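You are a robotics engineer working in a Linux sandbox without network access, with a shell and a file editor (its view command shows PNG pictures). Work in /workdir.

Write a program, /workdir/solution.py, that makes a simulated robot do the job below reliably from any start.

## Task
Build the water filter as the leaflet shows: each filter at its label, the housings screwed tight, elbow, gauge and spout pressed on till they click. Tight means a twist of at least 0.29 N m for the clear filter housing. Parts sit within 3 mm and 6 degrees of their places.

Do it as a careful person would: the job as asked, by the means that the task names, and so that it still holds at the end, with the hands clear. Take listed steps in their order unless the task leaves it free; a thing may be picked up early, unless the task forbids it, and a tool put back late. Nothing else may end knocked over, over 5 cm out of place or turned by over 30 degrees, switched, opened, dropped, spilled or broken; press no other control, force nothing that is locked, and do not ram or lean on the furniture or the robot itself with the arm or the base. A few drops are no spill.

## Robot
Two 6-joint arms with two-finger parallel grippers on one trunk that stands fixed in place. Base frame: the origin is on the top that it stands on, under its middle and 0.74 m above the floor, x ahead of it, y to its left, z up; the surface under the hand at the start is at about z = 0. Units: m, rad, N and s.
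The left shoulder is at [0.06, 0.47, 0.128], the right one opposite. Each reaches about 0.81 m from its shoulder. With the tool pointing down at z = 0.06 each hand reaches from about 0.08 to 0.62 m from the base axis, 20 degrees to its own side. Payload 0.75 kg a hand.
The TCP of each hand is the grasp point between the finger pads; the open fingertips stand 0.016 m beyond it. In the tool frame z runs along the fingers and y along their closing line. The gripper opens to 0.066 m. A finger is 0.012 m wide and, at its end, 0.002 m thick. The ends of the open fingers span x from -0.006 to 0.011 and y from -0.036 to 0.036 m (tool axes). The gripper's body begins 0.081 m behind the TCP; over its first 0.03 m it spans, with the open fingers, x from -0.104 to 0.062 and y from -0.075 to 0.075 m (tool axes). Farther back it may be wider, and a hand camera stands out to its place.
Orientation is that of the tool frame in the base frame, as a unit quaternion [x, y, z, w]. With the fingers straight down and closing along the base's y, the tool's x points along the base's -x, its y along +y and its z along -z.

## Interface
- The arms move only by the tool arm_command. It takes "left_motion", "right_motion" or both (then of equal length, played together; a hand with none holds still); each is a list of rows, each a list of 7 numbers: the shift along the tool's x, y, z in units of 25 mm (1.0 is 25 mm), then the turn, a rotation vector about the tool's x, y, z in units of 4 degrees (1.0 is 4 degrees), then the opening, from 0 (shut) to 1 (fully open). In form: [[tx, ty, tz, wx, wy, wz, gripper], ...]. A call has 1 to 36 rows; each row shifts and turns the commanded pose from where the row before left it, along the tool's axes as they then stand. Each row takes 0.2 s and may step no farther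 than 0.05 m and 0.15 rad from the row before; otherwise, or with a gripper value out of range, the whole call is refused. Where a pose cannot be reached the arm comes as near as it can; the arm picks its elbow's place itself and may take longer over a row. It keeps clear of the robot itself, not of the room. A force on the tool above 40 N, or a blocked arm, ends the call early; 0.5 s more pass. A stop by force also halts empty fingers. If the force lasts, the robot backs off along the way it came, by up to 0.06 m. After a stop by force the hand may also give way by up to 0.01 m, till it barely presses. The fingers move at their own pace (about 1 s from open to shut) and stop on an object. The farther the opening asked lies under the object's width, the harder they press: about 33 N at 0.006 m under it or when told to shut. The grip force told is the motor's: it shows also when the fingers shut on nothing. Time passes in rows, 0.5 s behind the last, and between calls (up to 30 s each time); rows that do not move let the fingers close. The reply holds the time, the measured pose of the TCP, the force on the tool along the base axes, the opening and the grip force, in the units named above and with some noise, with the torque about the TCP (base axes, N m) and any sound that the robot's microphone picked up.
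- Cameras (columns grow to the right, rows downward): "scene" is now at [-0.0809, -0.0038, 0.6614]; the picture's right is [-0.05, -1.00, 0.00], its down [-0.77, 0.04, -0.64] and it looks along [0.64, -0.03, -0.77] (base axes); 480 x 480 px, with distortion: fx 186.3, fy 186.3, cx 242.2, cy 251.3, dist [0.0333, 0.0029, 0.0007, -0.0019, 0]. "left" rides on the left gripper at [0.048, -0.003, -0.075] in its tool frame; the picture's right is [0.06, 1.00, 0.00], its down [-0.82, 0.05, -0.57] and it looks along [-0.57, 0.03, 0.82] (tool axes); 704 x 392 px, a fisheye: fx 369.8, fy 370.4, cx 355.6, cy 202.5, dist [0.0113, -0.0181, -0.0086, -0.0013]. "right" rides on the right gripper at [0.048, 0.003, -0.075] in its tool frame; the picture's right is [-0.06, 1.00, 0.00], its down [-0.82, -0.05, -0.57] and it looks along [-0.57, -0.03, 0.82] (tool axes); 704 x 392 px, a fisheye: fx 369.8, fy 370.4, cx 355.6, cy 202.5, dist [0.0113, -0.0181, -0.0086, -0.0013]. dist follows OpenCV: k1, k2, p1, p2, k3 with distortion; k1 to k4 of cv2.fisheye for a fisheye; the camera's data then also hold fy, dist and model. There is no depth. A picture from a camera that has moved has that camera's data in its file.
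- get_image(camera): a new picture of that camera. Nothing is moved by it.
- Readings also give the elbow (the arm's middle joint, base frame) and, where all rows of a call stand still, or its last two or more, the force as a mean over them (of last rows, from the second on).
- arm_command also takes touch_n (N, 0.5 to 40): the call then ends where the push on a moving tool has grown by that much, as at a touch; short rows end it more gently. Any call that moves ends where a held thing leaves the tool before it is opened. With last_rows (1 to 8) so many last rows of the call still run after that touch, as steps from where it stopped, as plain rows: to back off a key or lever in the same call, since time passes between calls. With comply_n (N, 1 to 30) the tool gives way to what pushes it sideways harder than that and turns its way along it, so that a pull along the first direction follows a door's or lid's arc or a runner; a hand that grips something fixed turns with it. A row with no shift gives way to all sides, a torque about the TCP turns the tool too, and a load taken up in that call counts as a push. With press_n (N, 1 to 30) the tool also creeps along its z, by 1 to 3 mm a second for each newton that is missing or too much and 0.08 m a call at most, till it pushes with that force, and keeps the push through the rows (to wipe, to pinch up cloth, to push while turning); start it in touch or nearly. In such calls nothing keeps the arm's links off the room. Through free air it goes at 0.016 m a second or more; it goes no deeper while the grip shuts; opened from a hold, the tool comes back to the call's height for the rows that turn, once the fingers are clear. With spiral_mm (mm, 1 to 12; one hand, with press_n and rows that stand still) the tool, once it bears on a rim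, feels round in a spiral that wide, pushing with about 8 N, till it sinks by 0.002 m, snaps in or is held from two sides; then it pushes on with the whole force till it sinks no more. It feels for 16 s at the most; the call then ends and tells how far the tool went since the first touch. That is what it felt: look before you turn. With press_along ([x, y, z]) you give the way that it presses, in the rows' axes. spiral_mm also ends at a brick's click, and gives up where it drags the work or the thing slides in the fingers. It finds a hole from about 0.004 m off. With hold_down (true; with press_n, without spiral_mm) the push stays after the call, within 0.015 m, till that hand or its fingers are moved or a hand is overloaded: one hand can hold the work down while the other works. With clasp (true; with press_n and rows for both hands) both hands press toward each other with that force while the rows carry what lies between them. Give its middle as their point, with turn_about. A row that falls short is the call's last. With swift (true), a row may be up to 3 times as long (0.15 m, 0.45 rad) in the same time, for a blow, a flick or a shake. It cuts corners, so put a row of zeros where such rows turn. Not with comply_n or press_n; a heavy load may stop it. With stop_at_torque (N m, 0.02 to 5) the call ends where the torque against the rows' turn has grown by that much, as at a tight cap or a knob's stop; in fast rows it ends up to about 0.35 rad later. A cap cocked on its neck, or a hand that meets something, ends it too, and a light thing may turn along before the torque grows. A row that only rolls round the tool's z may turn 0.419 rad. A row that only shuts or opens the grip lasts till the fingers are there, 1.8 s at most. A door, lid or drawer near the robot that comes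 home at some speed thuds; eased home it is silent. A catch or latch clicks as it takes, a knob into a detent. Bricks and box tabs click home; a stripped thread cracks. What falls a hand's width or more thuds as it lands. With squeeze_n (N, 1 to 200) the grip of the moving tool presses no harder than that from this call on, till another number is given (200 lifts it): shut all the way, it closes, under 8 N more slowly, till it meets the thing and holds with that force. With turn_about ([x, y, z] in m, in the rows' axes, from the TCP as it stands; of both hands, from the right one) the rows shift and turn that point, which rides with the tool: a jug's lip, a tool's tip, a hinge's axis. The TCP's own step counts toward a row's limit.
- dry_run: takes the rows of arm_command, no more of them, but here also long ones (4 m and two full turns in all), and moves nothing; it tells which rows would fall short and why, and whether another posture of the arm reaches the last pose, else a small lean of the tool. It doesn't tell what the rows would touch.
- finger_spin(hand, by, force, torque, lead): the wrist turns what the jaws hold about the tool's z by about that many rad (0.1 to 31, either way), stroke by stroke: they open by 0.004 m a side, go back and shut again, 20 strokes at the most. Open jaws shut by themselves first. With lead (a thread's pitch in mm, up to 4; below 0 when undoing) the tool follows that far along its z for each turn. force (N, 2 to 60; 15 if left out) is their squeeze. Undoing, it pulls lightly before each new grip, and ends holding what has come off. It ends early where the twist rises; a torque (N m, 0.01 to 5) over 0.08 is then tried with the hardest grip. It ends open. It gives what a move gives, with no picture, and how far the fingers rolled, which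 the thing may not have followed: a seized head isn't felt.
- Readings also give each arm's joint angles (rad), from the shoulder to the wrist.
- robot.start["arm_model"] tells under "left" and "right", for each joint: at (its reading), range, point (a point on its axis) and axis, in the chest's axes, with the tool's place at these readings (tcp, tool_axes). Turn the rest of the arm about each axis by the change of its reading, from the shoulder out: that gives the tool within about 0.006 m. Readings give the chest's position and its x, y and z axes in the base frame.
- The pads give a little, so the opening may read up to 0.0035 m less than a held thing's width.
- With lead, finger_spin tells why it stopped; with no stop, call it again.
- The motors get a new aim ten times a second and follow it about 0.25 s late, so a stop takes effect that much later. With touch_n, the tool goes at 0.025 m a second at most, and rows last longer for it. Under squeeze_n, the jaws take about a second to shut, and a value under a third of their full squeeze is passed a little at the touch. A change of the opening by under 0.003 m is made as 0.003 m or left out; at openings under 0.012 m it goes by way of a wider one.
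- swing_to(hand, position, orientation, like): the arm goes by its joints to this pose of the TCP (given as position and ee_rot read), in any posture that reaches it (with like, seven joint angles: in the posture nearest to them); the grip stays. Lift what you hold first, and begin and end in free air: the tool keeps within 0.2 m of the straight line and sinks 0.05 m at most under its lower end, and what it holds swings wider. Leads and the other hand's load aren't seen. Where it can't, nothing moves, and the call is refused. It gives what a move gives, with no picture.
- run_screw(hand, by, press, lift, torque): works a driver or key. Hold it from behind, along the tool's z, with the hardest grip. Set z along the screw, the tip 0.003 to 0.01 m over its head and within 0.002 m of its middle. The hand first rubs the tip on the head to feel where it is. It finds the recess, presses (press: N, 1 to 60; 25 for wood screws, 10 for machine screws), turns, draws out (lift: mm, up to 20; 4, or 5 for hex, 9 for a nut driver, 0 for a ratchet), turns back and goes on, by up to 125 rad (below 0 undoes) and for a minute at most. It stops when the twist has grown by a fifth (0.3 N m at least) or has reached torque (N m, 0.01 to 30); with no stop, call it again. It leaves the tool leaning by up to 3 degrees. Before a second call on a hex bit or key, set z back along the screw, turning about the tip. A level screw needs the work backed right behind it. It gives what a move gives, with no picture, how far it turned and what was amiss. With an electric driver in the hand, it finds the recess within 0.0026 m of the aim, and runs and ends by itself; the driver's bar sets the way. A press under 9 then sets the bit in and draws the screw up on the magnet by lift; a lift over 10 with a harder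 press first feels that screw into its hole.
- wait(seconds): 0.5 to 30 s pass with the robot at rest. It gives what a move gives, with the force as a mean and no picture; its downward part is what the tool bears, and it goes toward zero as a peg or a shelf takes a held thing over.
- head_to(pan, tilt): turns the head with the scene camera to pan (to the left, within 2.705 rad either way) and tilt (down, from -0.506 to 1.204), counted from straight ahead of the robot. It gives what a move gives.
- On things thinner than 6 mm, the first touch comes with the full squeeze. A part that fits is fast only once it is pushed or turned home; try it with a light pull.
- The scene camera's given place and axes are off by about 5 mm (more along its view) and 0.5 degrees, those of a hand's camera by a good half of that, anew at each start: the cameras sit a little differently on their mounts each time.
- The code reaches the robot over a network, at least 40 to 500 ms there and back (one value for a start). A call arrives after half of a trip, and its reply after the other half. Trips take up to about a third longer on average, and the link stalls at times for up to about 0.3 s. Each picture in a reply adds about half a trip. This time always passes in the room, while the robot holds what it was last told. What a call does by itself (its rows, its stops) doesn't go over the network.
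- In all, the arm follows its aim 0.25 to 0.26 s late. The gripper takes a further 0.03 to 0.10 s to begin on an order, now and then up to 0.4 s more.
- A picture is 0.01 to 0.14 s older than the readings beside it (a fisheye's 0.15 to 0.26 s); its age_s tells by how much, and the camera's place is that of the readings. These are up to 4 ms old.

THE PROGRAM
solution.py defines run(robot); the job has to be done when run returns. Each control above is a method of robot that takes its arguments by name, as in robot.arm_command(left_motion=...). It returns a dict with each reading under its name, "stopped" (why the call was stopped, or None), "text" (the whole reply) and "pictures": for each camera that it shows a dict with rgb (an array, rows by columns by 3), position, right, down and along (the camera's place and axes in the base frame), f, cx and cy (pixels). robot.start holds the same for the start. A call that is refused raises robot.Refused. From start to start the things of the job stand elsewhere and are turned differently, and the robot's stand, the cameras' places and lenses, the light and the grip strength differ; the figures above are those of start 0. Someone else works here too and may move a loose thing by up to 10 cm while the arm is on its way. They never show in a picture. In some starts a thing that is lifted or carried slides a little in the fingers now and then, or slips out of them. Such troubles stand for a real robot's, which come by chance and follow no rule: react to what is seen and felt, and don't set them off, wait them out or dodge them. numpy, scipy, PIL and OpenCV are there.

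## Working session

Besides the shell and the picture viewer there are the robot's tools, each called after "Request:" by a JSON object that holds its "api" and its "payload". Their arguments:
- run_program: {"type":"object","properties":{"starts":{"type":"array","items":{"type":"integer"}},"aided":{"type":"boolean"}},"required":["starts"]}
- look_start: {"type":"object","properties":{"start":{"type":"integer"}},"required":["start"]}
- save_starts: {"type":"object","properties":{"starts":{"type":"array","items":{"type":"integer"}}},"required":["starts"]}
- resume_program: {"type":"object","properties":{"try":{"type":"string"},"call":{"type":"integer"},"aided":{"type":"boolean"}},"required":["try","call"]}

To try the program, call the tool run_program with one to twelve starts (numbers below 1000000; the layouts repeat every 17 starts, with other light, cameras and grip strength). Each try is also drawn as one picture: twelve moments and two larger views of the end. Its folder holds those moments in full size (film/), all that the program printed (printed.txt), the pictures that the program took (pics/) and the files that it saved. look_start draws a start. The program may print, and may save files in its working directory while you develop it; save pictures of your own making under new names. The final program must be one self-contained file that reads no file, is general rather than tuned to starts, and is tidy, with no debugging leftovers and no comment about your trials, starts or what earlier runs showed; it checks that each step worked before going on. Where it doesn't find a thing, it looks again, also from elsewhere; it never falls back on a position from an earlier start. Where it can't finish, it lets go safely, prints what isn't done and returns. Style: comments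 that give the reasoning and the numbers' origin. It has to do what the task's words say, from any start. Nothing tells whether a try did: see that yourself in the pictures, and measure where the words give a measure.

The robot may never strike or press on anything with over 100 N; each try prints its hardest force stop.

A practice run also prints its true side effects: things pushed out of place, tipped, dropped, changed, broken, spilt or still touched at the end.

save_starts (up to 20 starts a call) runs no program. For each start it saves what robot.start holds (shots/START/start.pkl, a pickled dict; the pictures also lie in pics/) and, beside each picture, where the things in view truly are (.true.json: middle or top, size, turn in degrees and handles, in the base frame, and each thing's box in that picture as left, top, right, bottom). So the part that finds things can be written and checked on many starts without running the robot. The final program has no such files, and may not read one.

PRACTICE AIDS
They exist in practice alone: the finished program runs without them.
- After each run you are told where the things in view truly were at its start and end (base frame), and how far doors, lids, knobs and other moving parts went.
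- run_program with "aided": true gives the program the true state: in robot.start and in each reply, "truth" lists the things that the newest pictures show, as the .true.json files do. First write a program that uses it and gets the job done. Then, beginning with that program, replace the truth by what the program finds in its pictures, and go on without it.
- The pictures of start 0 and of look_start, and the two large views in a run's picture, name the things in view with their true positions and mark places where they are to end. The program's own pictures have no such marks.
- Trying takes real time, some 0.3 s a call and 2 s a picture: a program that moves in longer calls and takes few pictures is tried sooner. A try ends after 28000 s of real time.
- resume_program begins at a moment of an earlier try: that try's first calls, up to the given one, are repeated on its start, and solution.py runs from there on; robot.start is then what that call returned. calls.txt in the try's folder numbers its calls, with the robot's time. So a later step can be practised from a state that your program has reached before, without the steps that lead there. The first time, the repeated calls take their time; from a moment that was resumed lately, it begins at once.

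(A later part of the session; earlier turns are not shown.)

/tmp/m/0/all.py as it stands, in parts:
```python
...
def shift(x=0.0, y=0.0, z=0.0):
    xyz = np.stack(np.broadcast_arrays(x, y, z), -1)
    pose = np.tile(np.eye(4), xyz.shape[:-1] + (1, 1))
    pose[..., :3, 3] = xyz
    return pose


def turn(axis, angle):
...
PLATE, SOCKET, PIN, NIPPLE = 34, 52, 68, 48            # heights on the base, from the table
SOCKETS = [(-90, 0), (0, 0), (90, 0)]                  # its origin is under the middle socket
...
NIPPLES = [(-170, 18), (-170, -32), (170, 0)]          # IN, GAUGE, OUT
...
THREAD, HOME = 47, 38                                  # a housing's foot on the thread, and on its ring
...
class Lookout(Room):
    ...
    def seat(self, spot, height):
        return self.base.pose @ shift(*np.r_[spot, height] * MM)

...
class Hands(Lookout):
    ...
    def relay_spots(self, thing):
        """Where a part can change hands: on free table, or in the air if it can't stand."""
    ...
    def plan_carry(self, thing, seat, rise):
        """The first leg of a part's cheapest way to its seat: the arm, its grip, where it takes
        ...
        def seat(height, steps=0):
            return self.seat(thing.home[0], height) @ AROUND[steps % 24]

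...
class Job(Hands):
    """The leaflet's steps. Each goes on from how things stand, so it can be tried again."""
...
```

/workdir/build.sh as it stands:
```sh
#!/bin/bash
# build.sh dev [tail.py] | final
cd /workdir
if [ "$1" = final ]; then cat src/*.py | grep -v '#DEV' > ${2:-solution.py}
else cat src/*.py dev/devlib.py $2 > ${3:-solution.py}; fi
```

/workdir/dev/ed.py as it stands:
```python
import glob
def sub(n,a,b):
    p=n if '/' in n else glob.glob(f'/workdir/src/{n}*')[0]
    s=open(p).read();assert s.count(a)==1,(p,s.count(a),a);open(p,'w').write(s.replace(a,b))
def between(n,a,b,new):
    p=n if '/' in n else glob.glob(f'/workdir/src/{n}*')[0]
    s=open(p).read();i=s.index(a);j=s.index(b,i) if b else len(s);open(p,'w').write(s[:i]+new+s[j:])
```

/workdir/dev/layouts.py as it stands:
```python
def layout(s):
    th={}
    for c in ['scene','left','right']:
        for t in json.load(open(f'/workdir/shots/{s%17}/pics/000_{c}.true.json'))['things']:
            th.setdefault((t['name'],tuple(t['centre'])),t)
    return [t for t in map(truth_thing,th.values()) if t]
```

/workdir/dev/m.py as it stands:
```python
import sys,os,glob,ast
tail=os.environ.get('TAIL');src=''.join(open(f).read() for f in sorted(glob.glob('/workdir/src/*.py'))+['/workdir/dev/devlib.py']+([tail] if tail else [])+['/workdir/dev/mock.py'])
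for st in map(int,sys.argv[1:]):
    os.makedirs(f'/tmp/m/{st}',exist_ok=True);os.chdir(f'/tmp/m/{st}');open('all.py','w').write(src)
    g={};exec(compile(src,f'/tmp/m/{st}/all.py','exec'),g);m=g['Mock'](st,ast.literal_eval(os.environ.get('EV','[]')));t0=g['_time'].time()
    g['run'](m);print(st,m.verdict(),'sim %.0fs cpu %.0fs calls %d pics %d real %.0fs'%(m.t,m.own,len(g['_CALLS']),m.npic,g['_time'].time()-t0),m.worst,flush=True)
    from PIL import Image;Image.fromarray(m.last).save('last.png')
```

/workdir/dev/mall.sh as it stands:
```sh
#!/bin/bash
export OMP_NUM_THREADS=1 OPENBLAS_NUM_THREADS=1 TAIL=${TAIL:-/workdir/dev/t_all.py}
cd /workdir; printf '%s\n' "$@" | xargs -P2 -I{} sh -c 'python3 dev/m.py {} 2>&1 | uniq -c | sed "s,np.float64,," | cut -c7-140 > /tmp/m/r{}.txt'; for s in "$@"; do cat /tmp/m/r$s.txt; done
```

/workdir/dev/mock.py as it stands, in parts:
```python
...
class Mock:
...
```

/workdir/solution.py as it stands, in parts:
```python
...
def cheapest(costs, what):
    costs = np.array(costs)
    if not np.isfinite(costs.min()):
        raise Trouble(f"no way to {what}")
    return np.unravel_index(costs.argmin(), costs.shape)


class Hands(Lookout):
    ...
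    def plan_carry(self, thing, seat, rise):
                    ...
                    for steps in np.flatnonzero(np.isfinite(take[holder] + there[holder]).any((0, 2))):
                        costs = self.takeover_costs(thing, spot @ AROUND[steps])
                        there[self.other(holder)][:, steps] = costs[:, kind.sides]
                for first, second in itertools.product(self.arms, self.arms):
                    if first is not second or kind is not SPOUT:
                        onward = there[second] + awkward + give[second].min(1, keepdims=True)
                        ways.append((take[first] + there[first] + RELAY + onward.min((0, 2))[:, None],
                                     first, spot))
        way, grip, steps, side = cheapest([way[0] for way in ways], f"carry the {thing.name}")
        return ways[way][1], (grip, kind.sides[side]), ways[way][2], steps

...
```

```bash
cd /workdir; sed -n 1,60p dev/mock.py | cut -c1-240; cat src/40_room.py
```

```text
"""A crude stand-in for the robot: kinematics, dead bands, supports, a ray caster.  exec'd after the solution."""
import json,sys,os
exec(open('/workdir/dev/layouts.py').read())
WHITE,BLUEC,BLACK,ORANGE,GREY=(215,212,208),(40,90,170),(25,25,28),(200,110,40),(115,118,128)
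def upright(pose): return shift(*pose[:3, 3]) @ turn("z", yaw_of(pose))
def looks(t):
    k=t.kind
    if k is BASE:
        o=[(box((-199,199),(-66,42),(8,33.3)),WHITE)]+[(post(r,30,z,x,y),c) for x,y in SOCKETS for r,z,c in((23.2,51.4,BLUEC),(6,68,(20,50,110)))]+[(post(5,30,47.4,x,y),BLUEC) for x,y in NIPPLES]
        for (x,y),c in zip(LABELS,(WHITE,BLACK,ORANGE)): o+=[(box((x-7.3,x+7.3),(y-7.3,y+7.3),(33,34)),BLACK),(box((x-6,x+6),(y-6,y+6),(33,34.05)),c)]
        return o+[(box((-196,196),(-63,39),(7.4,33.95)),WHITE)]
    if k is RING:
        P=[(26.25*np.cos(a),26.25*np.sin(a),2) for a in np.linspace(0,2*np.pi,25)]
        return [(rod(np.array(a)*1.05-np.array(b)*.05,b,2.5),BLACK) for a,b in zip(P,P[1:])]
    if k is FILTER: return [(post(18.5,0,99),{'sediment':WHITE,'carbon':BLACK,'resin':ORANGE}[t.name]),(post(19,96,99.8),WHITE),(post(19,0,4),WHITE),(post(7,95,99.85),BLACK)]
    if k is HOUSING: return [(post(28.7,0,19),BLUEC),(post(27.2,19,120),None)]
    if k is ELBOW: return [(post(11.1,0,19),WHITE),(post(8.3,18,33.5),WHITE),(post(6.1,18,36),WHITE),(rod((0,0,27.7),(-23.5,0,27.7),7),WHITE),(rod((0,0,27.7),(-27.5,0,27.7),5.5),BLUEC)]
    if k is GAUGE: return [(post(11,0,24),(150,130,60)),(post(20,23,35.4),(50,50,55)),(post(18.2,24,35.5),WHITE),(post(2,24,36.1),BLACK),(box((0,15),(-.5,.5),(35,36),DIAL[0]),(200,30,30))]+[(box((14,17),(-.4,.4),(35,35.6),d),BLACK) for d in
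    if k is SPOUT: return [(post(11,0,19),(150,150,155)),(post(11,19,39),(170,170,175)),(post(8,38,42),(190,190,195)),(post(4,40,151),(170,170,175))]+[(rod(a,b,4),(170,170,175)) for a,b in zip(NECK[::2],NECK[2::2])]
    if k is LEAFLET: return [(box((0,2),(-210,210),(2,293),shift(-0.097)@turn('y',25.5*DEG)),WHITE)]
    hx,hy=140,110 if k is LEFT_TRAY else 100
    return [(s,GREY) for s in k.solids]+[(box((-hx,hx),(-hy,hy),(0,4)),GREY)]
class Mock:
    class Refused(Exception): pass
    def __init__(s,st,events=()):
        s.start=pickle.load(open(f'/workdir/shots/{st%17}/start.pkl','rb'));s.rng=np.random.default_rng(st);s.T=layout(st);s.t=0;s.events=list(events)
        s.base=[t for t in s.T if t.kind is BASE][0];s.A={};s.rays={};s.heard=[];s.worst=(1,'');s.npic=0;s.cpu=_time.process_time();s.own=0
        for t in s.T: t.screw=0;t.snapped=False;t.pushed=False;t.torque=0
        for h in('left','right'):
            l=Link(s);a=s.A[h]=Arm(l,h);a.errors=s.rng.normal(size=18)*LIKELY_ERRORS*0.8;a.j=a.q;a.cmd=a.chain(a.j+a.sag(a.j))[-1];a.g=OPEN;a.F=0;a.M=0;a.squeeze=33;a.f=0
        s.start['truth']=s.truth()
    def truth(s): return [{'name':t.name,'pose':t.pose.copy()} for t in s.T]
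    def support(s,t,p):
        r=apply(inverse(s.base.pose),[p])[0]/MM
        if abs(r[0])<200 and -67<r[1]<43:
            ds=min(norm(r[:2]-np.array(SOCKETS)));dn=min(norm(r[:2]-np.array(NIPPLES)))
            if t.kind is RING: z=(34 if t.pushed else 44) if ds<2.5 else 52
            elif t.kind is FILTER: z=52 if ds<2.5 or r[2]<66 else 68
            elif t.kind is HOUSING: z=47-9*min(t.screw/20,1) if ds<2 or r[2]<50.5 else 52
            else: z=(34 if t.snapped else 35) if dn<0.8 or r[2]<46 else 48
            return z*MM
        for tr in s.T:
            if tr.kind in(LEFT_TRAY,RIGHT_TRAY) and (abs(apply(inverse(tr.pose),[p])[0,:2])<[0.14,0.105]).all(): return 0.012 if t.kind is RING else 0.004
        return 0
    def drop(s,t):
        t.pose=upright(t.pose);t.pose[2,3]=s.support(t,t.place)
        r=apply(inverse(s.base.pose),[t.place])[0]/MM;P=np.array(SOCKETS+NIPPLES);d=norm(r[:2]-P)
        if d.min()<5 and r[2]<{RING:50,FILTER:60,HOUSING:50}.get(t.kind,40): t.pose[:2,3]=t.fixed=apply(s.base.pose,[[*P[d.argmin()]*MM,0]])[0,:2]
    def row(s,a,row,opt):
        row=np.array(row);v=row[:6]*ROW_UNITS;a.cmd=a.cmd@from_vector(v);T0=a.tool_at(a.j)
        c=a.unchain(a.cmd@shift(*s.rng.normal(size=3)*0.0002));c=np.clip(c,a.ends[:,0]-0.02,a.ends[:,1]+0.02);sag=a.sag(c);c=c-sag
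        d=np.array([2.4e-3,-sag[1]*31/36,6.5e-3,3e-3,3.2e-3,3e-3]);a.j=np.clip(a.j,c-d,c+d);a.c=c;T=a.tool_at(a.j);a.F=0;a.M=0;stop=None
        def block(depth):
            a.F=2000*depth;d=a.bearing_down(a.j,T[:3,3],1)-a.bearing_down(a.j,T[:3,3],0)
            a.j=a.j-d*depth/(T-a.tool_at(a.j+d))[2,3]
        t=a.held
        if t:
            if t.kind is HOUSING and t.place[2]<0.05 and t.place[2]>0.03:
                t.screw-=wrap(yaw_of(T@a.hold)-yaw_of(T0@a.hold));t.screw=min(t.screw,20+a.squeeze*0.02/5)
                a.M=0.05+max(0,t.screw-20)*5;t.torque=max(t.torque,a.M)
# ------------------------------------------------------------------ ways through the room
# Choices are made by cost: about 1 for a mild drawback, infinite for the impossible.

# The table, the wall behind it, the scene camera's pole with its foot, and the robot's body behind that.
FURNITURE = [box((-200, 750), (-900, 900), (-100, 0)), box((745, 900), (-900, 900), (0, 900)),
             post(62, 0, 35), post(38, 0, 700), box((-250, -10), (-70, 70), (0, 700))]
TALLEST = 200                                          # mm: the spout in its tray
CEILING, RUNG = 0.43, 0.012                            # how high a hand may climb, and in what steps
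SWERVES = shift(*np.vstack([np.zeros(3)] + [AROUND[::3, :3, 0] * way * MM for way in (8, 16)]).T)
# Bulges of a way across, in waist, shoulder and elbow: they lead round the pole and the other arm.
DETOURS = sorted(lattice((0, -0.25, 0.25, -0.5, 0.5), (0, -0.3), (0, 0.4), [0], [0], [0]), key=norm)
SLIDE = 24 * MM                                        # how far a load may slide down in the fingers
AIM = 22 * DEG                                         # from the tool's z, just over the fingertips


class Room:
    """What is known to stand where, and how the arms get about between it."""

    def __init__(self, robot):
        self.link = Link(robot)
        self.arms = [Arm(self.link, side) for side in ("left", "right")]
        self.things = []
        self.unseen = [box((185, 750), (-600, 600), (0, TALLEST))]    # taken as full till looked at

    def other(self, arm):
        return self.arms[arm is self.arms[0]]

    def holder(self, thing):
        return next((arm for arm in self.arms if arm.held is thing), None)

    def solids(self, *without):
        held = [arm.held for arm in self.arms]
        return FURNITURE + self.unseen + [
            solid for thing in self.things if thing not in (*without, *held) for solid in thing.solids()]

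    def effort(self, arm, q):
        """The cost of postures: a long way there, a twisted or straight wrist, a straight elbow,
        or having given trouble before."""
        cost = (0.2 * np.abs(q - arm.q).max(-1) + 0.4 * np.abs(q[..., 3])
                + 3 * np.maximum(0.6 - q[..., 4], 0) + 8 * np.maximum(0.6 + arm.crook - q[..., 2], 0)
                + sum(2 * (np.abs(q - bad).max(-1) < 0.4) for bad in arm.shunned))
        unfolded = norm((arm.bones(q)[2] - arm.shoulder)[..., :2]) > 0.15
        return np.where(unfolded, cost, np.inf)

    def crowd(self, cost, arm, postures, solids, gap=None, least=4 * MM, ample=15 * MM):
        """Add to each cost what the tightest of its postures costs."""
        room = np.where(np.isfinite(cost), ample, 0)
        for q in postures:
            room[np.isnan(q[..., 0])] = 0
            left = room > least
            if left.any():
                room[left] = np.minimum(room[left], arm.clearance(q[left], solids, gap, load=False))
        return np.where(room > least, cost + 3 * ((ample - room) / (ample - least)) ** 2, np.inf)

    @staticmethod
    def climb(arm, q, solids, gap):
        """Postures from q upward as far as is free, and the room at each. Where something is
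        overhead, or the end of the reach draws the hand toward something, it swerves."""
        path, room, tool = [q], [arm.clearance(q, solids, gap)], arm.tool_at(q)
        enough = min(room[0], 12 * MM) - 0.5 * MM
        for height in np.arange(tool[2, 3] + RUNG, CEILING, RUNG):
            tool[:3, 3] = *arm.tool_at(path[-1])[:2, 3], height
            choices = np.clip(arm.joints_near(SWERVES @ tool), path[-1] - 0.2, path[-1] + 0.2)
            free = arm.clearance(choices[:1], solids, gap)
            if free[0] < enough:
                free = np.minimum(arm.clearance(choices, solids, gap), enough + 3 * MM)
            if free.max() < min(3 * MM, room[0] - MM):     # going up or down is that exact
                break
            path.append(choices[free.argmax()])
            room.append(free.max())
        return np.array(path), np.array(room)

    def route(self, arm, goal):
        """Rows of joint angles: up, across as low as is clear, and down; or None."""
        solids, gap = self.solids() + self.other(arm).burdened(), None if arm.held else OPEN
        (up, up_room), (down, down_room) = (self.climb(arm, q, solids, gap) for q in (arm.q, goal))
        heights = [arm.tool_at(leg)[:, 2, 3] for leg in (up, down)]
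        levels = [*np.arange(min(heights[0][0], heights[1][0]), CEILING, 3 * RUNG), CEILING]
        for detour, slide in itertools.product(DETOURS, (SLIDE, 0) if arm.held else (0,)):
            for level in levels[::-4][::-1] if detour.any() else levels:
                i, j = (np.abs(leg - level).argmin() for leg in heights)
                count = int((np.abs(up[i] - down[j]) + 2 * np.abs(detour)) @ [40, 30, 25, 12, 12, 6]) + 2
                across = np.linspace(up[i], down[j], count)
                across = np.clip(across + np.outer(np.sin(np.linspace(0, np.pi, count)), detour), *arm.ends.T)
                room = arm.clearance(across, solids, gap)
                if slide:
                    load = apply(shift(z=-slide) @ arm.tool_at(across) @ arm.hold, arm.held.kind.skin)
                    room = np.minimum(room, distance(load, solids).min(1) + 12 * MM)
                # 15 mm are wanted, and nearer the ends what can be gained from the room there.
                gain = (2 * np.arange(count) - 1) * MM
                if (room >= np.minimum(np.minimum(room[0] + gain, room[-1] + gain[::-1]), 15 * MM)).all():
                    if detour.any() or (arm.held and not slide): LOG("  detour", detour, slide)  #DEV
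                    return self.pace(arm, np.vstack([up[:i], across, down[:j][::-1]]),
                                     np.r_[up_room[:i], room, down_room[:j][::-1]])
        LOG("  no route", arm.side, room.min() / MM, len(up), len(down), "from", arm.q, "to", goal, "ends", up_room[0] / MM, down_room[0] / MM)  #DEV
        return None

    @staticmethod
    def pace(arm, path, room):
        """Cut a path into rows: within a row's limits, and the shorter the less room there is."""
        tools = arm.tool_at(path)
        steps = np.array([to_vector(step) for step in inverse(tools[:-1]) @ tools[1:]])
        speed = np.clip(np.minimum(room[:-1], room[1:]) / 0.03, 0.35, 1)
        rows = np.max([norm(steps[:, :3]) / 0.038 / speed, norm(steps[:, 3:]) / 0.125,
                       np.abs(np.diff(path, axis=0)).max(1) / 0.16], 0)
        rows = np.r_[0, np.cumsum(rows + 1e-9)]
        ticks = np.linspace(0, rows[-1], int(rows[-1]) + 2)[1:]
        return np.transpose([np.interp(ticks, rows, joint) for joint in path.T])

    def go(self, arm, goal, rest=2):
        """Move to a posture; the rest at the end outlasts the age of the next picture."""
        path, arm.goal = self.route(arm, goal), goal
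        if path is None:
            self.park(self.other(arm))
            path = self.route(arm, goal)
        self.travel(arm, path, rest)

    @staticmethod
    def travel(arm, path, rest):
        if path is None:
            raise Trouble(f"no clear way for the {arm.side} arm")
        arm.follow(path, rest)
        if norm((arm.tool - arm.tool_at(path[-1]))[:3, 3]) > 0.02:
            raise Trouble(f"the {arm.side} arm fell short")

    def park(self, arm):
        """Straight ahead of its shoulder and over everything, out of the scene camera's way."""
        goal = arm.joints_near(pinch((300, arm.shoulder[1] / MM, 280), 0, 0))
        if np.abs(goal - arm.q).max() > 0.1:
            self.travel(arm, self.route(arm, goal), 0)

    def make_room(self, arm, postures):
        if arm.clearance(np.array(postures), self.other(arm).burdened(), OPEN).min() < 20 * MM:
            self.park(self.other(arm))

    def face(self, arm, marks, span, elevation, azimuths=range(360), roll=0, subject=None, coming=(),
             elsewhere=False):
        """Point a hand's camera at some marks, from as near to the given span and directions (degrees)
        as can be, clear of the other arm in its coming postures. Gives whether it could."""
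        choices = lattice(range(0, 360, 20), (20, 32, 44, 56, 68, 78), (1, 1.25, 1.6))
        around, down, farther = choices.T
        eyes = (shift(*np.mean(marks, 0)) @ turn("z", around * DEG) @ turn("y", (90 + down) * DEG)
                @ shift(z=-span * farther))
        q = arm.joints_for(eyes @ turn("z", roll * DEG) @ turn("y", AIM) @ shift(*-arm.eye()[:3, 3]))
        cost = self.effort(arm, q) + 5 * (farther - 1) + np.abs(down - elevation) / 15
        cost += np.abs(wrap((around[:, None] - azimuths) * DEG)).min(1) / (25 * DEG)
        if elsewhere:
            cost += 8 * (eyes[:, :3, 2] @ unit(np.mean(marks, 0) - (arm.tool @ arm.eye())[:3, 3])) ** 4
        cost = self.crowd(cost, arm, [q], self.solids(), OPEN, 16 * MM, 30 * MM)
        other = self.other(arm)
        cost = self.crowd(cost, arm, [q], sum(map(other.burdened, coming), other.burdened()), OPEN, 25 * MM, 39 * MM)
        left = np.argsort(cost)[:80]
        screens = [solid for thing in self.things if thing is not subject for solid in thing.solids()]
        screens += [solid for posture in list(coming) or [other.q] for solid in other.solids(posture)]
        sight = in_sight(np.array(marks), eyes[left, None, :3, 3], screens).mean(1)
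        cost[left] += 10 * (1 - sight)
        for best in sorted(left, key=cost.item)[:6]:
            path = self.route(arm, q[best]) if np.isfinite(cost[best]) else None
            if path is not None:
                LOG("  face", arm.side, choices[best], "cost %.1f" % cost[best])  #DEV
                arm.gap, arm.goal = OPEN, q[best]
                self.travel(arm, path, 2)
                return True
        LOG("  face", arm.side, "NONE")  #DEV
        return False
```

```bash
cd /workdir; export OMP_NUM_THREADS=1 OPENBLAS_NUM_THREADS=1; cat > dev/mc5.py <<'E'
import sys,os,glob,time
os.makedirs('/tmp/w',exist_ok=True);os.chdir('/tmp/w')
exec(''.join(open(f).read() for f in sorted(glob.glob('/workdir/src/*.py'))+['/workdir/dev/devlib.py','/workdir/dev/mock.py']))
LOG=lambda *a:None
k=int(sys.argv[1]);rng=np.random.default_rng(0);ok=n=0
for st in range(0,17,2):
    m=Mock(st);j=Job(m);T=list(m.T)
    for t in j.things:
        u=next(u for u in T if u.kind is t.kind);T.remove(u);t.pose=u.pose
    j.unseen=[]
    for L,h in((j.rings,PLATE),(j.filters,SOCKET),(j.housings,HOME)):
        for t,s in zip(L,SOCKETS): t.pose=j.seat(s,h);j.mounted.add(t)
    for t,s in zip(j.fittings[:k],NIPPLES): t.pose=j.seat(s,PLATE)
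    t=j.fittings[k];t.home=NIPPLES[k],PLATE;p0=t.pose;o=''
    spots=j.relay_spots(t)[:2]+[shift(*t.place)]+[shift(*j.seat((-190,-110),0)[:2,3])]
    for sp in spots:
        for r in range(2):
            t.pose=sp@turn('z',rng.uniform(0,6.3))@t.kind.fallen[rng.integers(len(t.kind.fallen))];n+=1
            try: a,g,relay,steps=j.plan_carry(t,j.seat(NIPPLES[k],PLATE+2),0.026);o+=' %s%d%s'%(a.side[0],g[0],'' if relay is None else 'R');ok+=1
            except Trouble: o+=' --'
        o+=' |'
    print(k,st,o,flush=True)
print(ok,n)
E
(python3 dev/mc5.py 0 > /tmp/mc0.txt &  python3 dev/mc5.py 1 > /tmp/mc1.txt; wait); cat /tmp/mc0.txt /tmp/mc1.txt
```

```text
0 0  r29 l25 | l25 r27 | r29 -- | l24 -- |
0 2  l29 l24R | l26 l29 | -- -- | -- -- |
0 4  -- l25 | l25 l27R | r29 -- | l27R -- |
0 6  l28R -- | l27R l28R | -- -- | -- -- |
0 8  -- r28R | r27R r27R | -- r26 | -- r26 |
0 10  -- -- | r27 r24R | -- -- | -- -- |
0 12  r25R -- | -- r29 | -- -- | -- -- |
0 14  r24R -- | l26 -- | -- -- | -- l27R |
0 16  l28 -- | -- l26 | -- -- | -- -- |
32 72
1 0  l4 l8 | l3 l3 | r2R r4R | l8 -- |
1 2  r3 l2R | -- l2R | r4 r4 | r4 r4 |
1 4  -- -- | l8 l7 | r8R r3R | l9 l8 |
1 6  l4 l9 | l4 l4 | r2R r3R | l9 l9 |
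1 8  l2 r2 | r9 -- | r7 r4 | r2 r4 |
1 10  r9 r4 | r7 r7 | r7 r4 | -- -- |
1 12  -- r2 | r2 -- | r4 r4 | l8 -- |
1 14  l9 l9 | l8 -- | r3R r3R | l9 l7 |
1 16  -- l9 | -- l9 | r3R r4R | -- l8 |
58 72
```

```bash
cd /workdir; sed -e "s/^TRIES=2/TRIES=5/; s/^PARTS=.*/PARTS=('elbow','gauge')/" dev/t_fall.py > dev/t_fall2.py; ./build.sh dev dev/t_fall2.py; tail -3 solution.py
```

```text
    finally: DEVSAVE()
TRIES=5
PARTS=('elbow','gauge')
```

Request:
{"api": "run_program", "payload": {"starts": [101,35], "aided": true}}

```text
start 101: the program ran to its end; ended at 388 s after 188 calls; force stops 0; side effects: none; picture: runs/033_start101/film.png
truly, at the start (base frame, m): filter base middle [0.287, 0.018, 0.034], turned -28.0 degrees; sealing ring middle [0.254, 0.301, 0.014], turned -95.0 degrees; white sediment filter middle [0.339, -0.311, 0.054], turned -7.0 degrees; sealing ring middle [0.343, 0.292, 0.014], turned -95.0 degrees; black carbon filter middle [0.463, -0.277, 0.054], turned -85.0 degrees; sealing ring middle [0.433, 0.284, 0.014], turned -95.0 degrees; orange resin filter middle [0.292, -0.192, 0.05], turned -137.0 degrees; clear filter housing middle [0.263, 0.396, 0.065], turned -95.0 degrees; clear filter housing middle [0.352, 0.388, 0.065], turned -95.0 degrees; clear filter housing middle [0.442, 0.379, 0.065], turned -95.0 degrees; inlet elbow middle [0.286, -0.385, 0.022], turned -85.0 degrees; pressure gauge middle [0.351, -0.38, 0.022], turned -85.0 degrees; swan neck spout middle [0.479, -0.374, 0.098], turned 95.0 degrees; grey tray middle [0.348, 0.34, 0.007], turned -95.0 degrees; grey tray middle [0.377, -0.333, 0.01], turned -85.0 degrees; water filter leaflet middle [0.618, 0.021, 0.133], turned -89.0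 degrees
truly, at the end (base frame, m): filter base middle [0.287, 0.018, 0.034], turned -28.0 degrees; sealing ring middle [0.254, 0.301, 0.014], turned -95.0 degrees; white sediment filter middle [0.339, -0.311, 0.054], turned -7.0 degrees; sealing ring middle [0.343, 0.292, 0.014], turned -95.0 degrees; black carbon filter middle [0.463, -0.277, 0.054], turned -85.0 degrees; sealing ring middle [0.433, 0.284, 0.014], turned -95.0 degrees; orange resin filter middle [0.292, -0.192, 0.05], turned -137.0 degrees; clear filter housing middle [0.263, 0.396, 0.065], turned -95.0 degrees; clear filter housing middle [0.352, 0.388, 0.065], turned -95.0 degrees; clear filter housing middle [0.442, 0.379, 0.065], turned -95.0 degrees; inlet elbow middle [0.144, 0.128, 0.052], turned -28.0 degrees; pressure gauge middle [0.206, -0.121, 0.018], turned 143.0 degrees; swan neck spout middle [0.479, -0.374, 0.098], turned 95.0 degrees; grey tray middle [0.348, 0.34, 0.007], turned -95.0 degrees; grey tray middle [0.377, -0.333, 0.01], turned -85.0 degrees; folded teal t-shirt middle [0.183, 0.771, 0.03], turned -89.0 degrees
gauge: the gauge wasn't found
gauge: the gauge isn't where it should be
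gauge: the gauge wasn't found
gauge: the gauge isn't where it should be
gauge: the gauge wasn't found

start 35: the program ran to its end; ended at 287 s after 135 calls; force stops 0; side effects: none; picture: runs/033_start35/film.png
truly, at the start (base frame, m): filter base middle [0.343, 0.017, 0.034], turned -69.0 degrees; sealing ring middle [0.288, 0.307, 0.014], turned -90.0 degrees; white sediment filter middle [0.386, -0.282, 0.054], turned -90.0 degrees; sealing ring middle [0.378, 0.307, 0.014], turned -90.0 degrees; black carbon filter middle [0.476, -0.283, 0.054], turned -90.0 degrees; sealing ring middle [0.468, 0.307, 0.014], turned -90.0 degrees; orange resin filter middle [0.326, -0.252, 0.054], turned 155.0 degrees; clear filter housing middle [0.288, 0.403, 0.065], turned -90.0 degrees; clear filter housing middle [0.378, 0.403, 0.065], turned -90.0 degrees; clear filter housing middle [0.468, 0.403, 0.065], turned -90.0 degrees; inlet elbow middle [0.291, -0.373, 0.022], turned -90.0 degrees; pressure gauge middle [0.356, -0.375, 0.022], turned -90.0 degrees; swan neck spout middle [0.483, -0.381, 0.098], turned 90.0 degrees; grey tray middle [0.386, -0.33, 0.01], turned -90.0 degrees; water filter leaflet middle [0.591, 0.009, 0.133], turned -90.0 degrees; grey tray middle [0.378, 0.355, 0.007], turned -90.0 degrees
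truly, at the end (base frame, m): filter base middle [0.343, 0.017, 0.034], turned -69.0 degrees; sealing ring middle [0.288, 0.307, 0.014], turned -90.0 degrees; white sediment filter middle [0.386, -0.282, 0.054], turned -90.0 degrees; sealing ring middle [0.378, 0.307, 0.014], turned -90.0 degrees; black carbon filter middle [0.476, -0.283, 0.054], turned -90.0 degrees; sealing ring middle [0.468, 0.307, 0.014], turned -90.0 degrees; orange resin filter middle [0.326, -0.252, 0.054], turned 155.0 degrees; clear filter housing middle [0.288, 0.403, 0.065], turned -90.0 degrees; clear filter housing middle [0.378, 0.403, 0.065], turned -90.0 degrees; clear filter housing middle [0.468, 0.403, 0.065], turned -90.0 degrees; inlet elbow middle [0.308, 0.194, 0.052], turned -69.0 degrees; pressure gauge middle [0.138, -0.044, 0.018], turned 146.0 degrees; swan neck spout middle [0.483, -0.381, 0.098], turned 90.0 degrees; grey tray middle [0.378, 0.355, 0.007], turned -90.0 degrees; grey tray middle [0.386, -0.33, 0.01], turned -90.0 degrees; folded teal t-shirt middle [0.184, 0.771, 0.03], turned -89.0 degrees
gauge: no way to carry the gauge
gauge: no way to carry the gauge
gauge: no way to carry the gauge
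gauge: no way to carry the gauge
gauge: no way to carry the gauge
```

```bash
cd /workdir; ./build.sh final; for d in runs/033_*; do echo $d; grep -E "STEP|TROUBLE|toppled|search (elbow|gauge)|plan|gripped|FAILED|END|click|no topple|Trace|Error" $d/out.txt | cut -c1-150; done
```

```text
runs/033_start101
[0 0s] STEP find base, trays and leaflet 0
[3 6s] STEP calibrate the arms 0
[29 61s] STEP find the parts 0
[35 73s] search gauge 0.45 at [ 356.3 -378.1    2.6] lean 0.7 yaw -84.2 ERR [ 0.2 -0.4 -1.4] 0.6
[35 73s] search elbow 0.44 at [ 291.6 -391.8    3.2] lean 2.0 yaw -84.5 ERR [-0.1 -0.8 -0.8] 0.3
[49 103s]   gripped gap 20.1 33.0 [ 1.5 -0.2  5. ]
[53 114s] toppled elbow  at [ 151.4 -117.7   37. ] lean 54.0 yaw -14.2 ERR [-18.8 -34.4  46. ] 67.6 tilt 90
[53 114s] STEP elbow 0
[60 130s] search elbow 0.39 at [153.1 -85.    8.3] lean 91.8 yaw -81.1 ERR [-17.1  -1.7  17.3] 0.7 tilt 90
[60 130s]  plan elbow right grip 25 0 turn 1 RELAY [120.   0.   0.] [19.7 20.3  inf  inf 18.3 21.7  inf  inf 18.5 19.8  inf  inf 18.8 20.5]
[66 145s]   gripped gap 37.2 32.8 [-2.1 -2.7  1.1]
[80 164s]  plan elbow left grip 0 0 turn 0  [0.6 4.6]
[87 180s]   gripped gap 16.5 33.1 [0.2 0.7 3.7]
[123 221s]   gripped gap 38.6 32.9 [1.2 0.5 0. ]
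[127 232s] toppled gauge  at [ 150.  -118.    36.9] lean 54.0 yaw -14.1 ERR [-60.3   1.2  36.9] -157.2 tilt 180
[127 232s] STEP gauge 0
[134 247s] search gauge 0.13 at [ 235.9 -119.9    2.5] lean 71.4 yaw -161.4 ERR [25.7 -0.7  2.5] 55.4 tilt 180
[140 258s] search gauge 0.13 at [ 234.8 -121.7    2.7] lean 68.4 yaw -173.8 ERR [24.5 -2.5  2.7] 43.0 tilt 180
[146 276s] search gauge 0.18 at [ 488.5 -213.2   11.3] lean 72.5 yaw 42.0 ERR [278.3 -94.   11.3] -101.2 tilt 180
[146 276s] TROUBLE the gauge wasn't found
[146 276s] STEP gauge 1
[146 276s]  plan gauge left grip 0 18 turn 0  [0.9 1. ]
[148 286s] TROUBLE the gauge isn't where it should be
[148 286s] STEP gauge 2
[155 301s] search gauge 0.12 at [ 235.2 -113.8    2.4] lean 71.6 yaw -154.4 ERR [25.   5.4  2.4] 62.5 tilt 180
[161 312s] search gauge 0.14 at [ 334.5 -257.6    5.9] lean 69.3 yaw 76.4 ERR [ 124.2 -138.4    5.9] -66.8 tilt 180
[167 330s] search gauge 0.18 at [ 201.8 -123.8   10.5] lean 69.7 yaw 1.1 ERR [-8.4 -4.6 10.5] -142.0 tilt 180
[167 330s] TROUBLE the gauge wasn't found
[167 330s] STEP gauge 3
[167 330s]  plan gauge right grip 0 6 turn 0  [1.4 0.8]
[169 339s] TROUBLE the gauge isn't where it should be
[169 339s] STEP gauge 4
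[175 349s] search gauge 0.13 at [ 234.5 -118.4    3.6] lean 68.7 yaw -175.9 ERR [24.3  0.8  3.6] 40.9 tilt 180
[181 360s] search gauge 0.20 at [ -9.3 -48.3   8.1] lean 70.2 yaw 90.6 ERR [-219.5   70.9    8.1] -52.6 tilt 180
[187 380s] search gauge 0.19 at [ 512.  -256.     8.5] lean 68.1 yaw 53.3 ERR [ 301.7 -136.8    8.5] -89.8 tilt 180
[187 380s] TROUBLE the gauge wasn't found
[187 380s] FAILED gauge
[188 388s] END 1
runs/033_start35
[0 0s] STEP find base, trays and leaflet 0
[3 6s] STEP calibrate the arms 0
[29 66s] STEP find the parts 0
[35 78s] search gauge 0.41 at [ 355.1 -375.1    3.7] lean 0.5 yaw -90.4 ERR [ 4.4 -0.  -0.3] 0.4
[35 78s] search elbow 0.39 at [ 289.3 -380.9    3.8] lean 1.1 yaw -91.7 ERR [ 3.7 -0.7 -0.2] -0.9
[49 111s]   gripped gap 16.5 32.9 [-0.3  0.5  4.7]
[53 123s] toppled elbow  at [174.4 -99.6  37.9] lean 54.5 yaw 5.0 ERR [ -2.5 -26.4  46.9] 70.7 tilt 90
[53 123s] STEP elbow 0
[60 140s] search elbow 0.44 at [164.  -81.    9.5] lean 93.9 yaw -64.1 ERR [-12.9  -7.9  18.5] 1.6 tilt 90
[60 140s]  plan elbow right grip 25 0 turn 0  [ 9.1  8.9 18.8 33.4 18.  25.  20.6 32.4 18.1 25.5 18.3 30.3 18.3 26. ]
[70 159s]   gripped gap 35.4 33.1 [1.7 3.9 0. ]
[110 213s]   gripped gap 37.0 32.9 [4.  1.3 0.9]
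[114 225s] toppled gauge  at [170.9 -98.5  36.4] lean 54.4 yaw -30.4 ERR [ 34.  -57.1  36.4] -175.7 tilt 180
[114 225s] STEP gauge 0
[121 241s] search gauge 0.09 at [158.2 -29.5   7.4] lean 66.2 yaw -129.4 ERR [21.3 11.9  7.4] 85.3 tilt 180
[127 254s] search gauge 0.12 at [ 387.  -246.1   11.3] lean 68.0 yaw 173.2 ERR [ 250.1 -204.7   11.3] 27.9 tilt 180
[134 275s] search gauge 0.26 at [ 515.2 -221.    11.3] lean 68.1 yaw 30.2 ERR [ 378.3 -179.6   11.3] -115.1 tilt 180
[134 275s] TROUBLE no way to carry the gauge
[134 275s] STEP gauge 1
[134 275s] TROUBLE no way to carry the gauge
[134 275s] STEP gauge 2
[134 275s] TROUBLE no way to carry the gauge
[134 275s] STEP gauge 3
[134 275s] TROUBLE no way to carry the gauge
[134 275s] STEP gauge 4
[134 275s] TROUBLE no way to carry the gauge
[134 275s] FAILED gauge
[135 286s] END 1
```

```bash
cd /workdir; ls runs | wc -l; grep -il "thud\|left the\|leaves\|slipp" runs/*/out.txt runs/*/calls.txt 2>/dev/null | head -40; grep -ih "thud\|left the\|leaves\|slipp" runs/*/out.txt | cut -c1-200 | head -40
```

```text
99
runs/019_start3/out.txt
runs/020_start19/out.txt
runs/020_start21/out.txt
runs/020_start30/out.txt
runs/020_start33/out.txt
runs/031_start64/out.txt
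runs/031_start74/out.txt
[426 595s]   >> arm_command {} ['stopped in row 1 (left hand): the held thing left the tool; the commanded pose is now the measured one'] 
[426 595s] TROUBLE the left arm was stopped: stopped in row 1 (left hand): the held thing left the tool; the commanded pose is now the measured one
[538 745s]   >> arm_command {'squeeze_n': 34} ['stopped in row 3 (right hand): the held thing left the tool; the commanded pose is now the measured one'] 
[538 745s] TROUBLE the right arm stopped in row 3 (right hand): the held thing left the tool; the commanded pose is now the measured one
[557 771s]   >> arm_command {'squeeze_n': 14} ['stopped in row 9 (right hand): the held thing left the tool; the commanded pose is now the measured one'] 
[557 771s] TROUBLE the right arm stopped in row 9 (right hand): the held thing left the tool; the commanded pose is now the measured one
[841 1193s]   >> arm_command {} ['stopped in row 3 (left hand): the held thing left the tool; the commanded pose is now the measured one'] 
[841 1193s] TROUBLE the left arm stopped in row 3 (left hand): the held thing left the tool; the commanded pose is now the measured one
[153 246s]   >> arm_command {} ['heard: thud'] 
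[428 644s]   >> arm_command {} ['stopped in row 5 (left hand): the held thing left the tool; the commanded pose is now the measured one'] 
[428 644s] TROUBLE the left arm stopped in row 5 (left hand): the held thing left the tool; the commanded pose is now the measured one
[325 398s]   >> arm_command {} ['stopped in row 5 (left hand): the held thing left the tool; the commanded pose is now the measured one'] 
[325 398s] TROUBLE the left arm stopped in row 5 (left hand): the held thing left the tool; the commanded pose is now the measured one
[618 951s]   >> arm_command {} ['stopped in row 4 (right hand): the held thing left the tool; the commanded pose is now the measured one'] 
[618 951s] TROUBLE the right arm stopped in row 4 (right hand): the held thing left the tool; the commanded pose is now the measured one
```

```bash
cd /workdir; for f in 019_start3 020_start19 020_start21 020_start30 020_start33 031_start64 031_start74; do echo == $f; grep -E "STEP|held thing left|thud| plan " runs/$f/out.txt | grep -v ">> arm_command.*held" | grep -B2 -E "held thing left|thud" | cut -c1-130; done; cat runs/032_start10[0-5]/printed.txt | cut -c1-140
```

```text
== 019_start3
[409 567s] STEP housing 2 0
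[409 567s]  plan housing left grip 2 1 turn 1  [2.2 inf]
[426 595s] TROUBLE the left arm was stopped: stopped in row 1 (left hand): the held thing left the tool; the commanded pose is now
== 020_start19
[443 594s]  plan housing left grip 4 7 turn 11  [4.5 inf]
[489 653s]  plan turn housing right grip 0 15 stroke -270 of -1080 [15.   2.9]
[538 745s] TROUBLE the right arm stopped in row 3 (right hand): the held thing left the tool; the commanded pose is now the measur
[538 745s] STEP housing 3 1
[542 750s]  plan turn housing right grip 0 15 stroke -270 of -1080 [25.8  4.5]
[557 771s] TROUBLE the right arm stopped in row 9 (right hand): the held thing left the tool; the commanded pose is now the measur
== 020_start21
[683 964s] STEP ring 2 5
[793 1113s] STEP ring 2 6
[841 1193s] TROUBLE the left arm stopped in row 3 (left hand): the held thing left the tool; the commanded pose is now the measure
== 020_start30
[95 173s] STEP ring 2 0
[95 173s]  plan ring left grip 6 11 turn 14  [4.7 inf]
[153 246s]   >> arm_command {} ['heard: thud'] 
== 020_start33
[419 627s] STEP housing 3 0
[419 627s]  plan housing left grip 2 1 turn 22  [2.4 inf]
[428 644s] TROUBLE the left arm stopped in row 5 (left hand): the held thing left the tool; the commanded pose is now the measured
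== 031_start64
[317 384s] STEP housing 1 0
[317 384s]  plan housing left grip 0 22 turn 7  [0.4 inf]
[325 398s] TROUBLE the left arm stopped in row 5 (left hand): the held thing left the tool; the commanded pose is now the measured
== 031_start74
[609 936s] STEP gauge 0
[609 936s]  plan gauge right grip 0 13 turn 19 RELAY [200.  40.   0.] [inf inf inf inf 7.5 inf inf inf 7.5 inf inf inf 7.5 inf]
[618 951s] TROUBLE the right arm stopped in row 4 (right hand): the held thing left the tool; the commanded pose is now the measur
The water filter is built.
elbow: the elbow isn't where it should be
elbow: the elbow isn't where it should be
elbow: the elbow wasn't found
elbow: the elbow isn't where it should be
elbow: the elbow wasn't found
elbow: the elbow isn't where it should be
elbow: the elbow isn't where it should be
elbow: the elbow wasn't found
elbow: the elbow isn't where it should be
elbow: the elbow wasn't found
Not done: elbow, gauge, spout
spout: the right arm stopped in row 4 (right hand): the force on the tool passed its limit at 40 N (the readings are from after the stop); t
The water filter is built.
The water filter is built.
spout: the right arm fell short
The water filter is built.
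gauge: the gauge isn't where it should be
The water filter is built.
```

View /workdir/runs/033_start101/film.png

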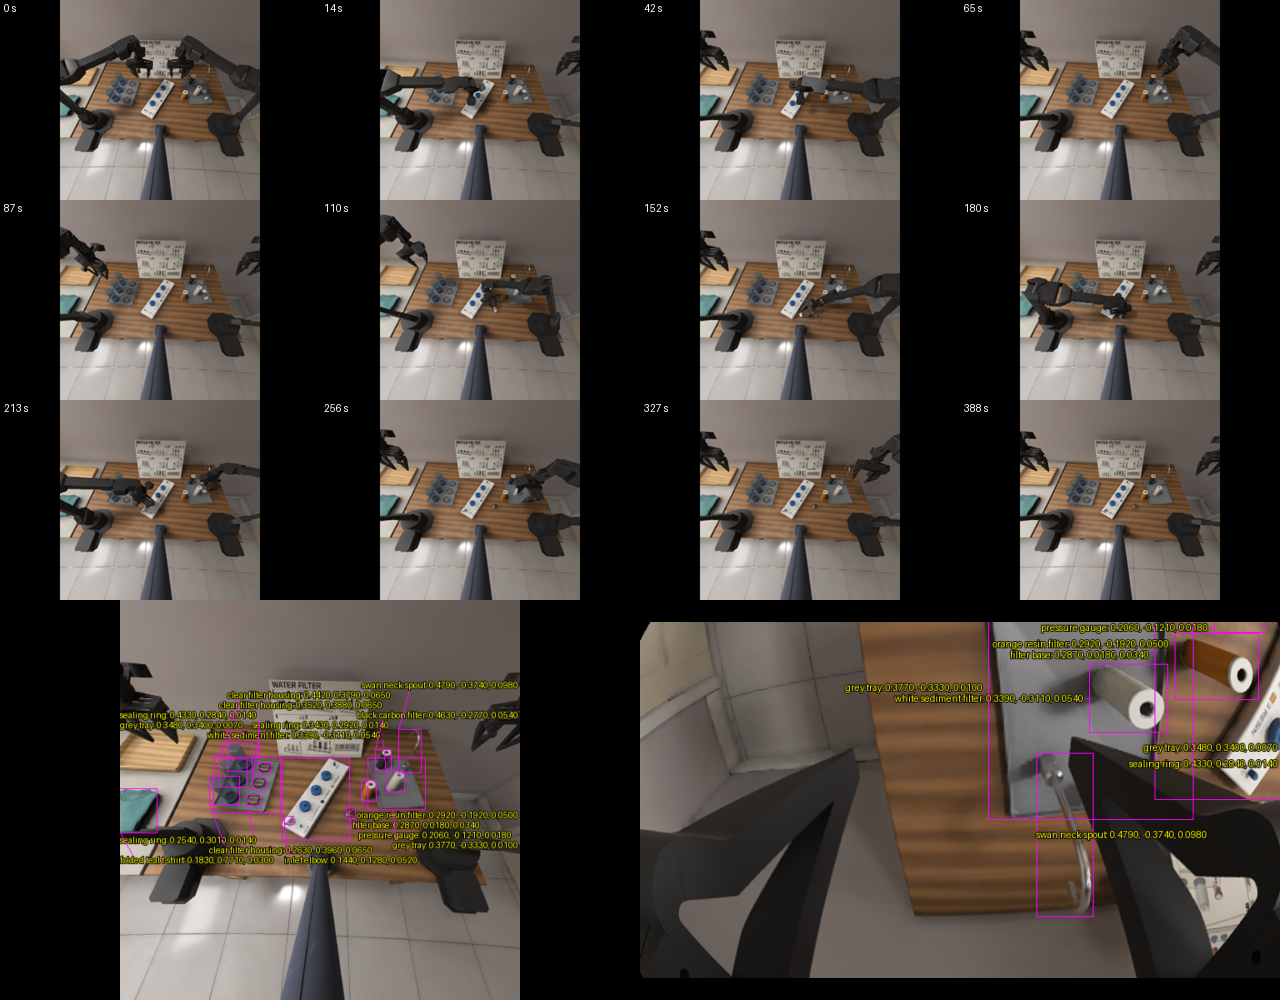

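```bash
cd /workdir; export OMP_NUM_THREADS=1 OPENBLAS_NUM_THREADS=1; python3 - <<'E'
exec(open('dev/ed.py').read())
sub('55','''        way, grip, steps, side = cheapest([way[0] for way in ways], f"carry the {thing.name}")
''','''        if not holder and np.isinf([way[0] for way in ways]).all():
            self.astray.add(thing)                     # something else may have been taken for it
        way, grip, steps, side = cheapest([way[0] for way in ways], f"carry the {thing.name}")
''')
E
dev/mall.sh 16 5; ./build.sh final; python3 dev/undef.py solution.py | grep UNDEF; grep -nE "LOG|SEEN|DEV" solution.py; awk 'length>118' solution.py; wc solution.py; cp solution.py dev/final_v2.py; rm -rf dev/src_v2; cp -r src dev/src_v2
```

```text
1 16 OK sim 1090s cpu 39s calls 664 pics 163 real 56s ((0.0023), 'base')
1 5 OK sim 1045s cpu 36s calls 630 pics 151 real 52s ((0.0021), 'base')
  2048  13629 107407 solution.py
```

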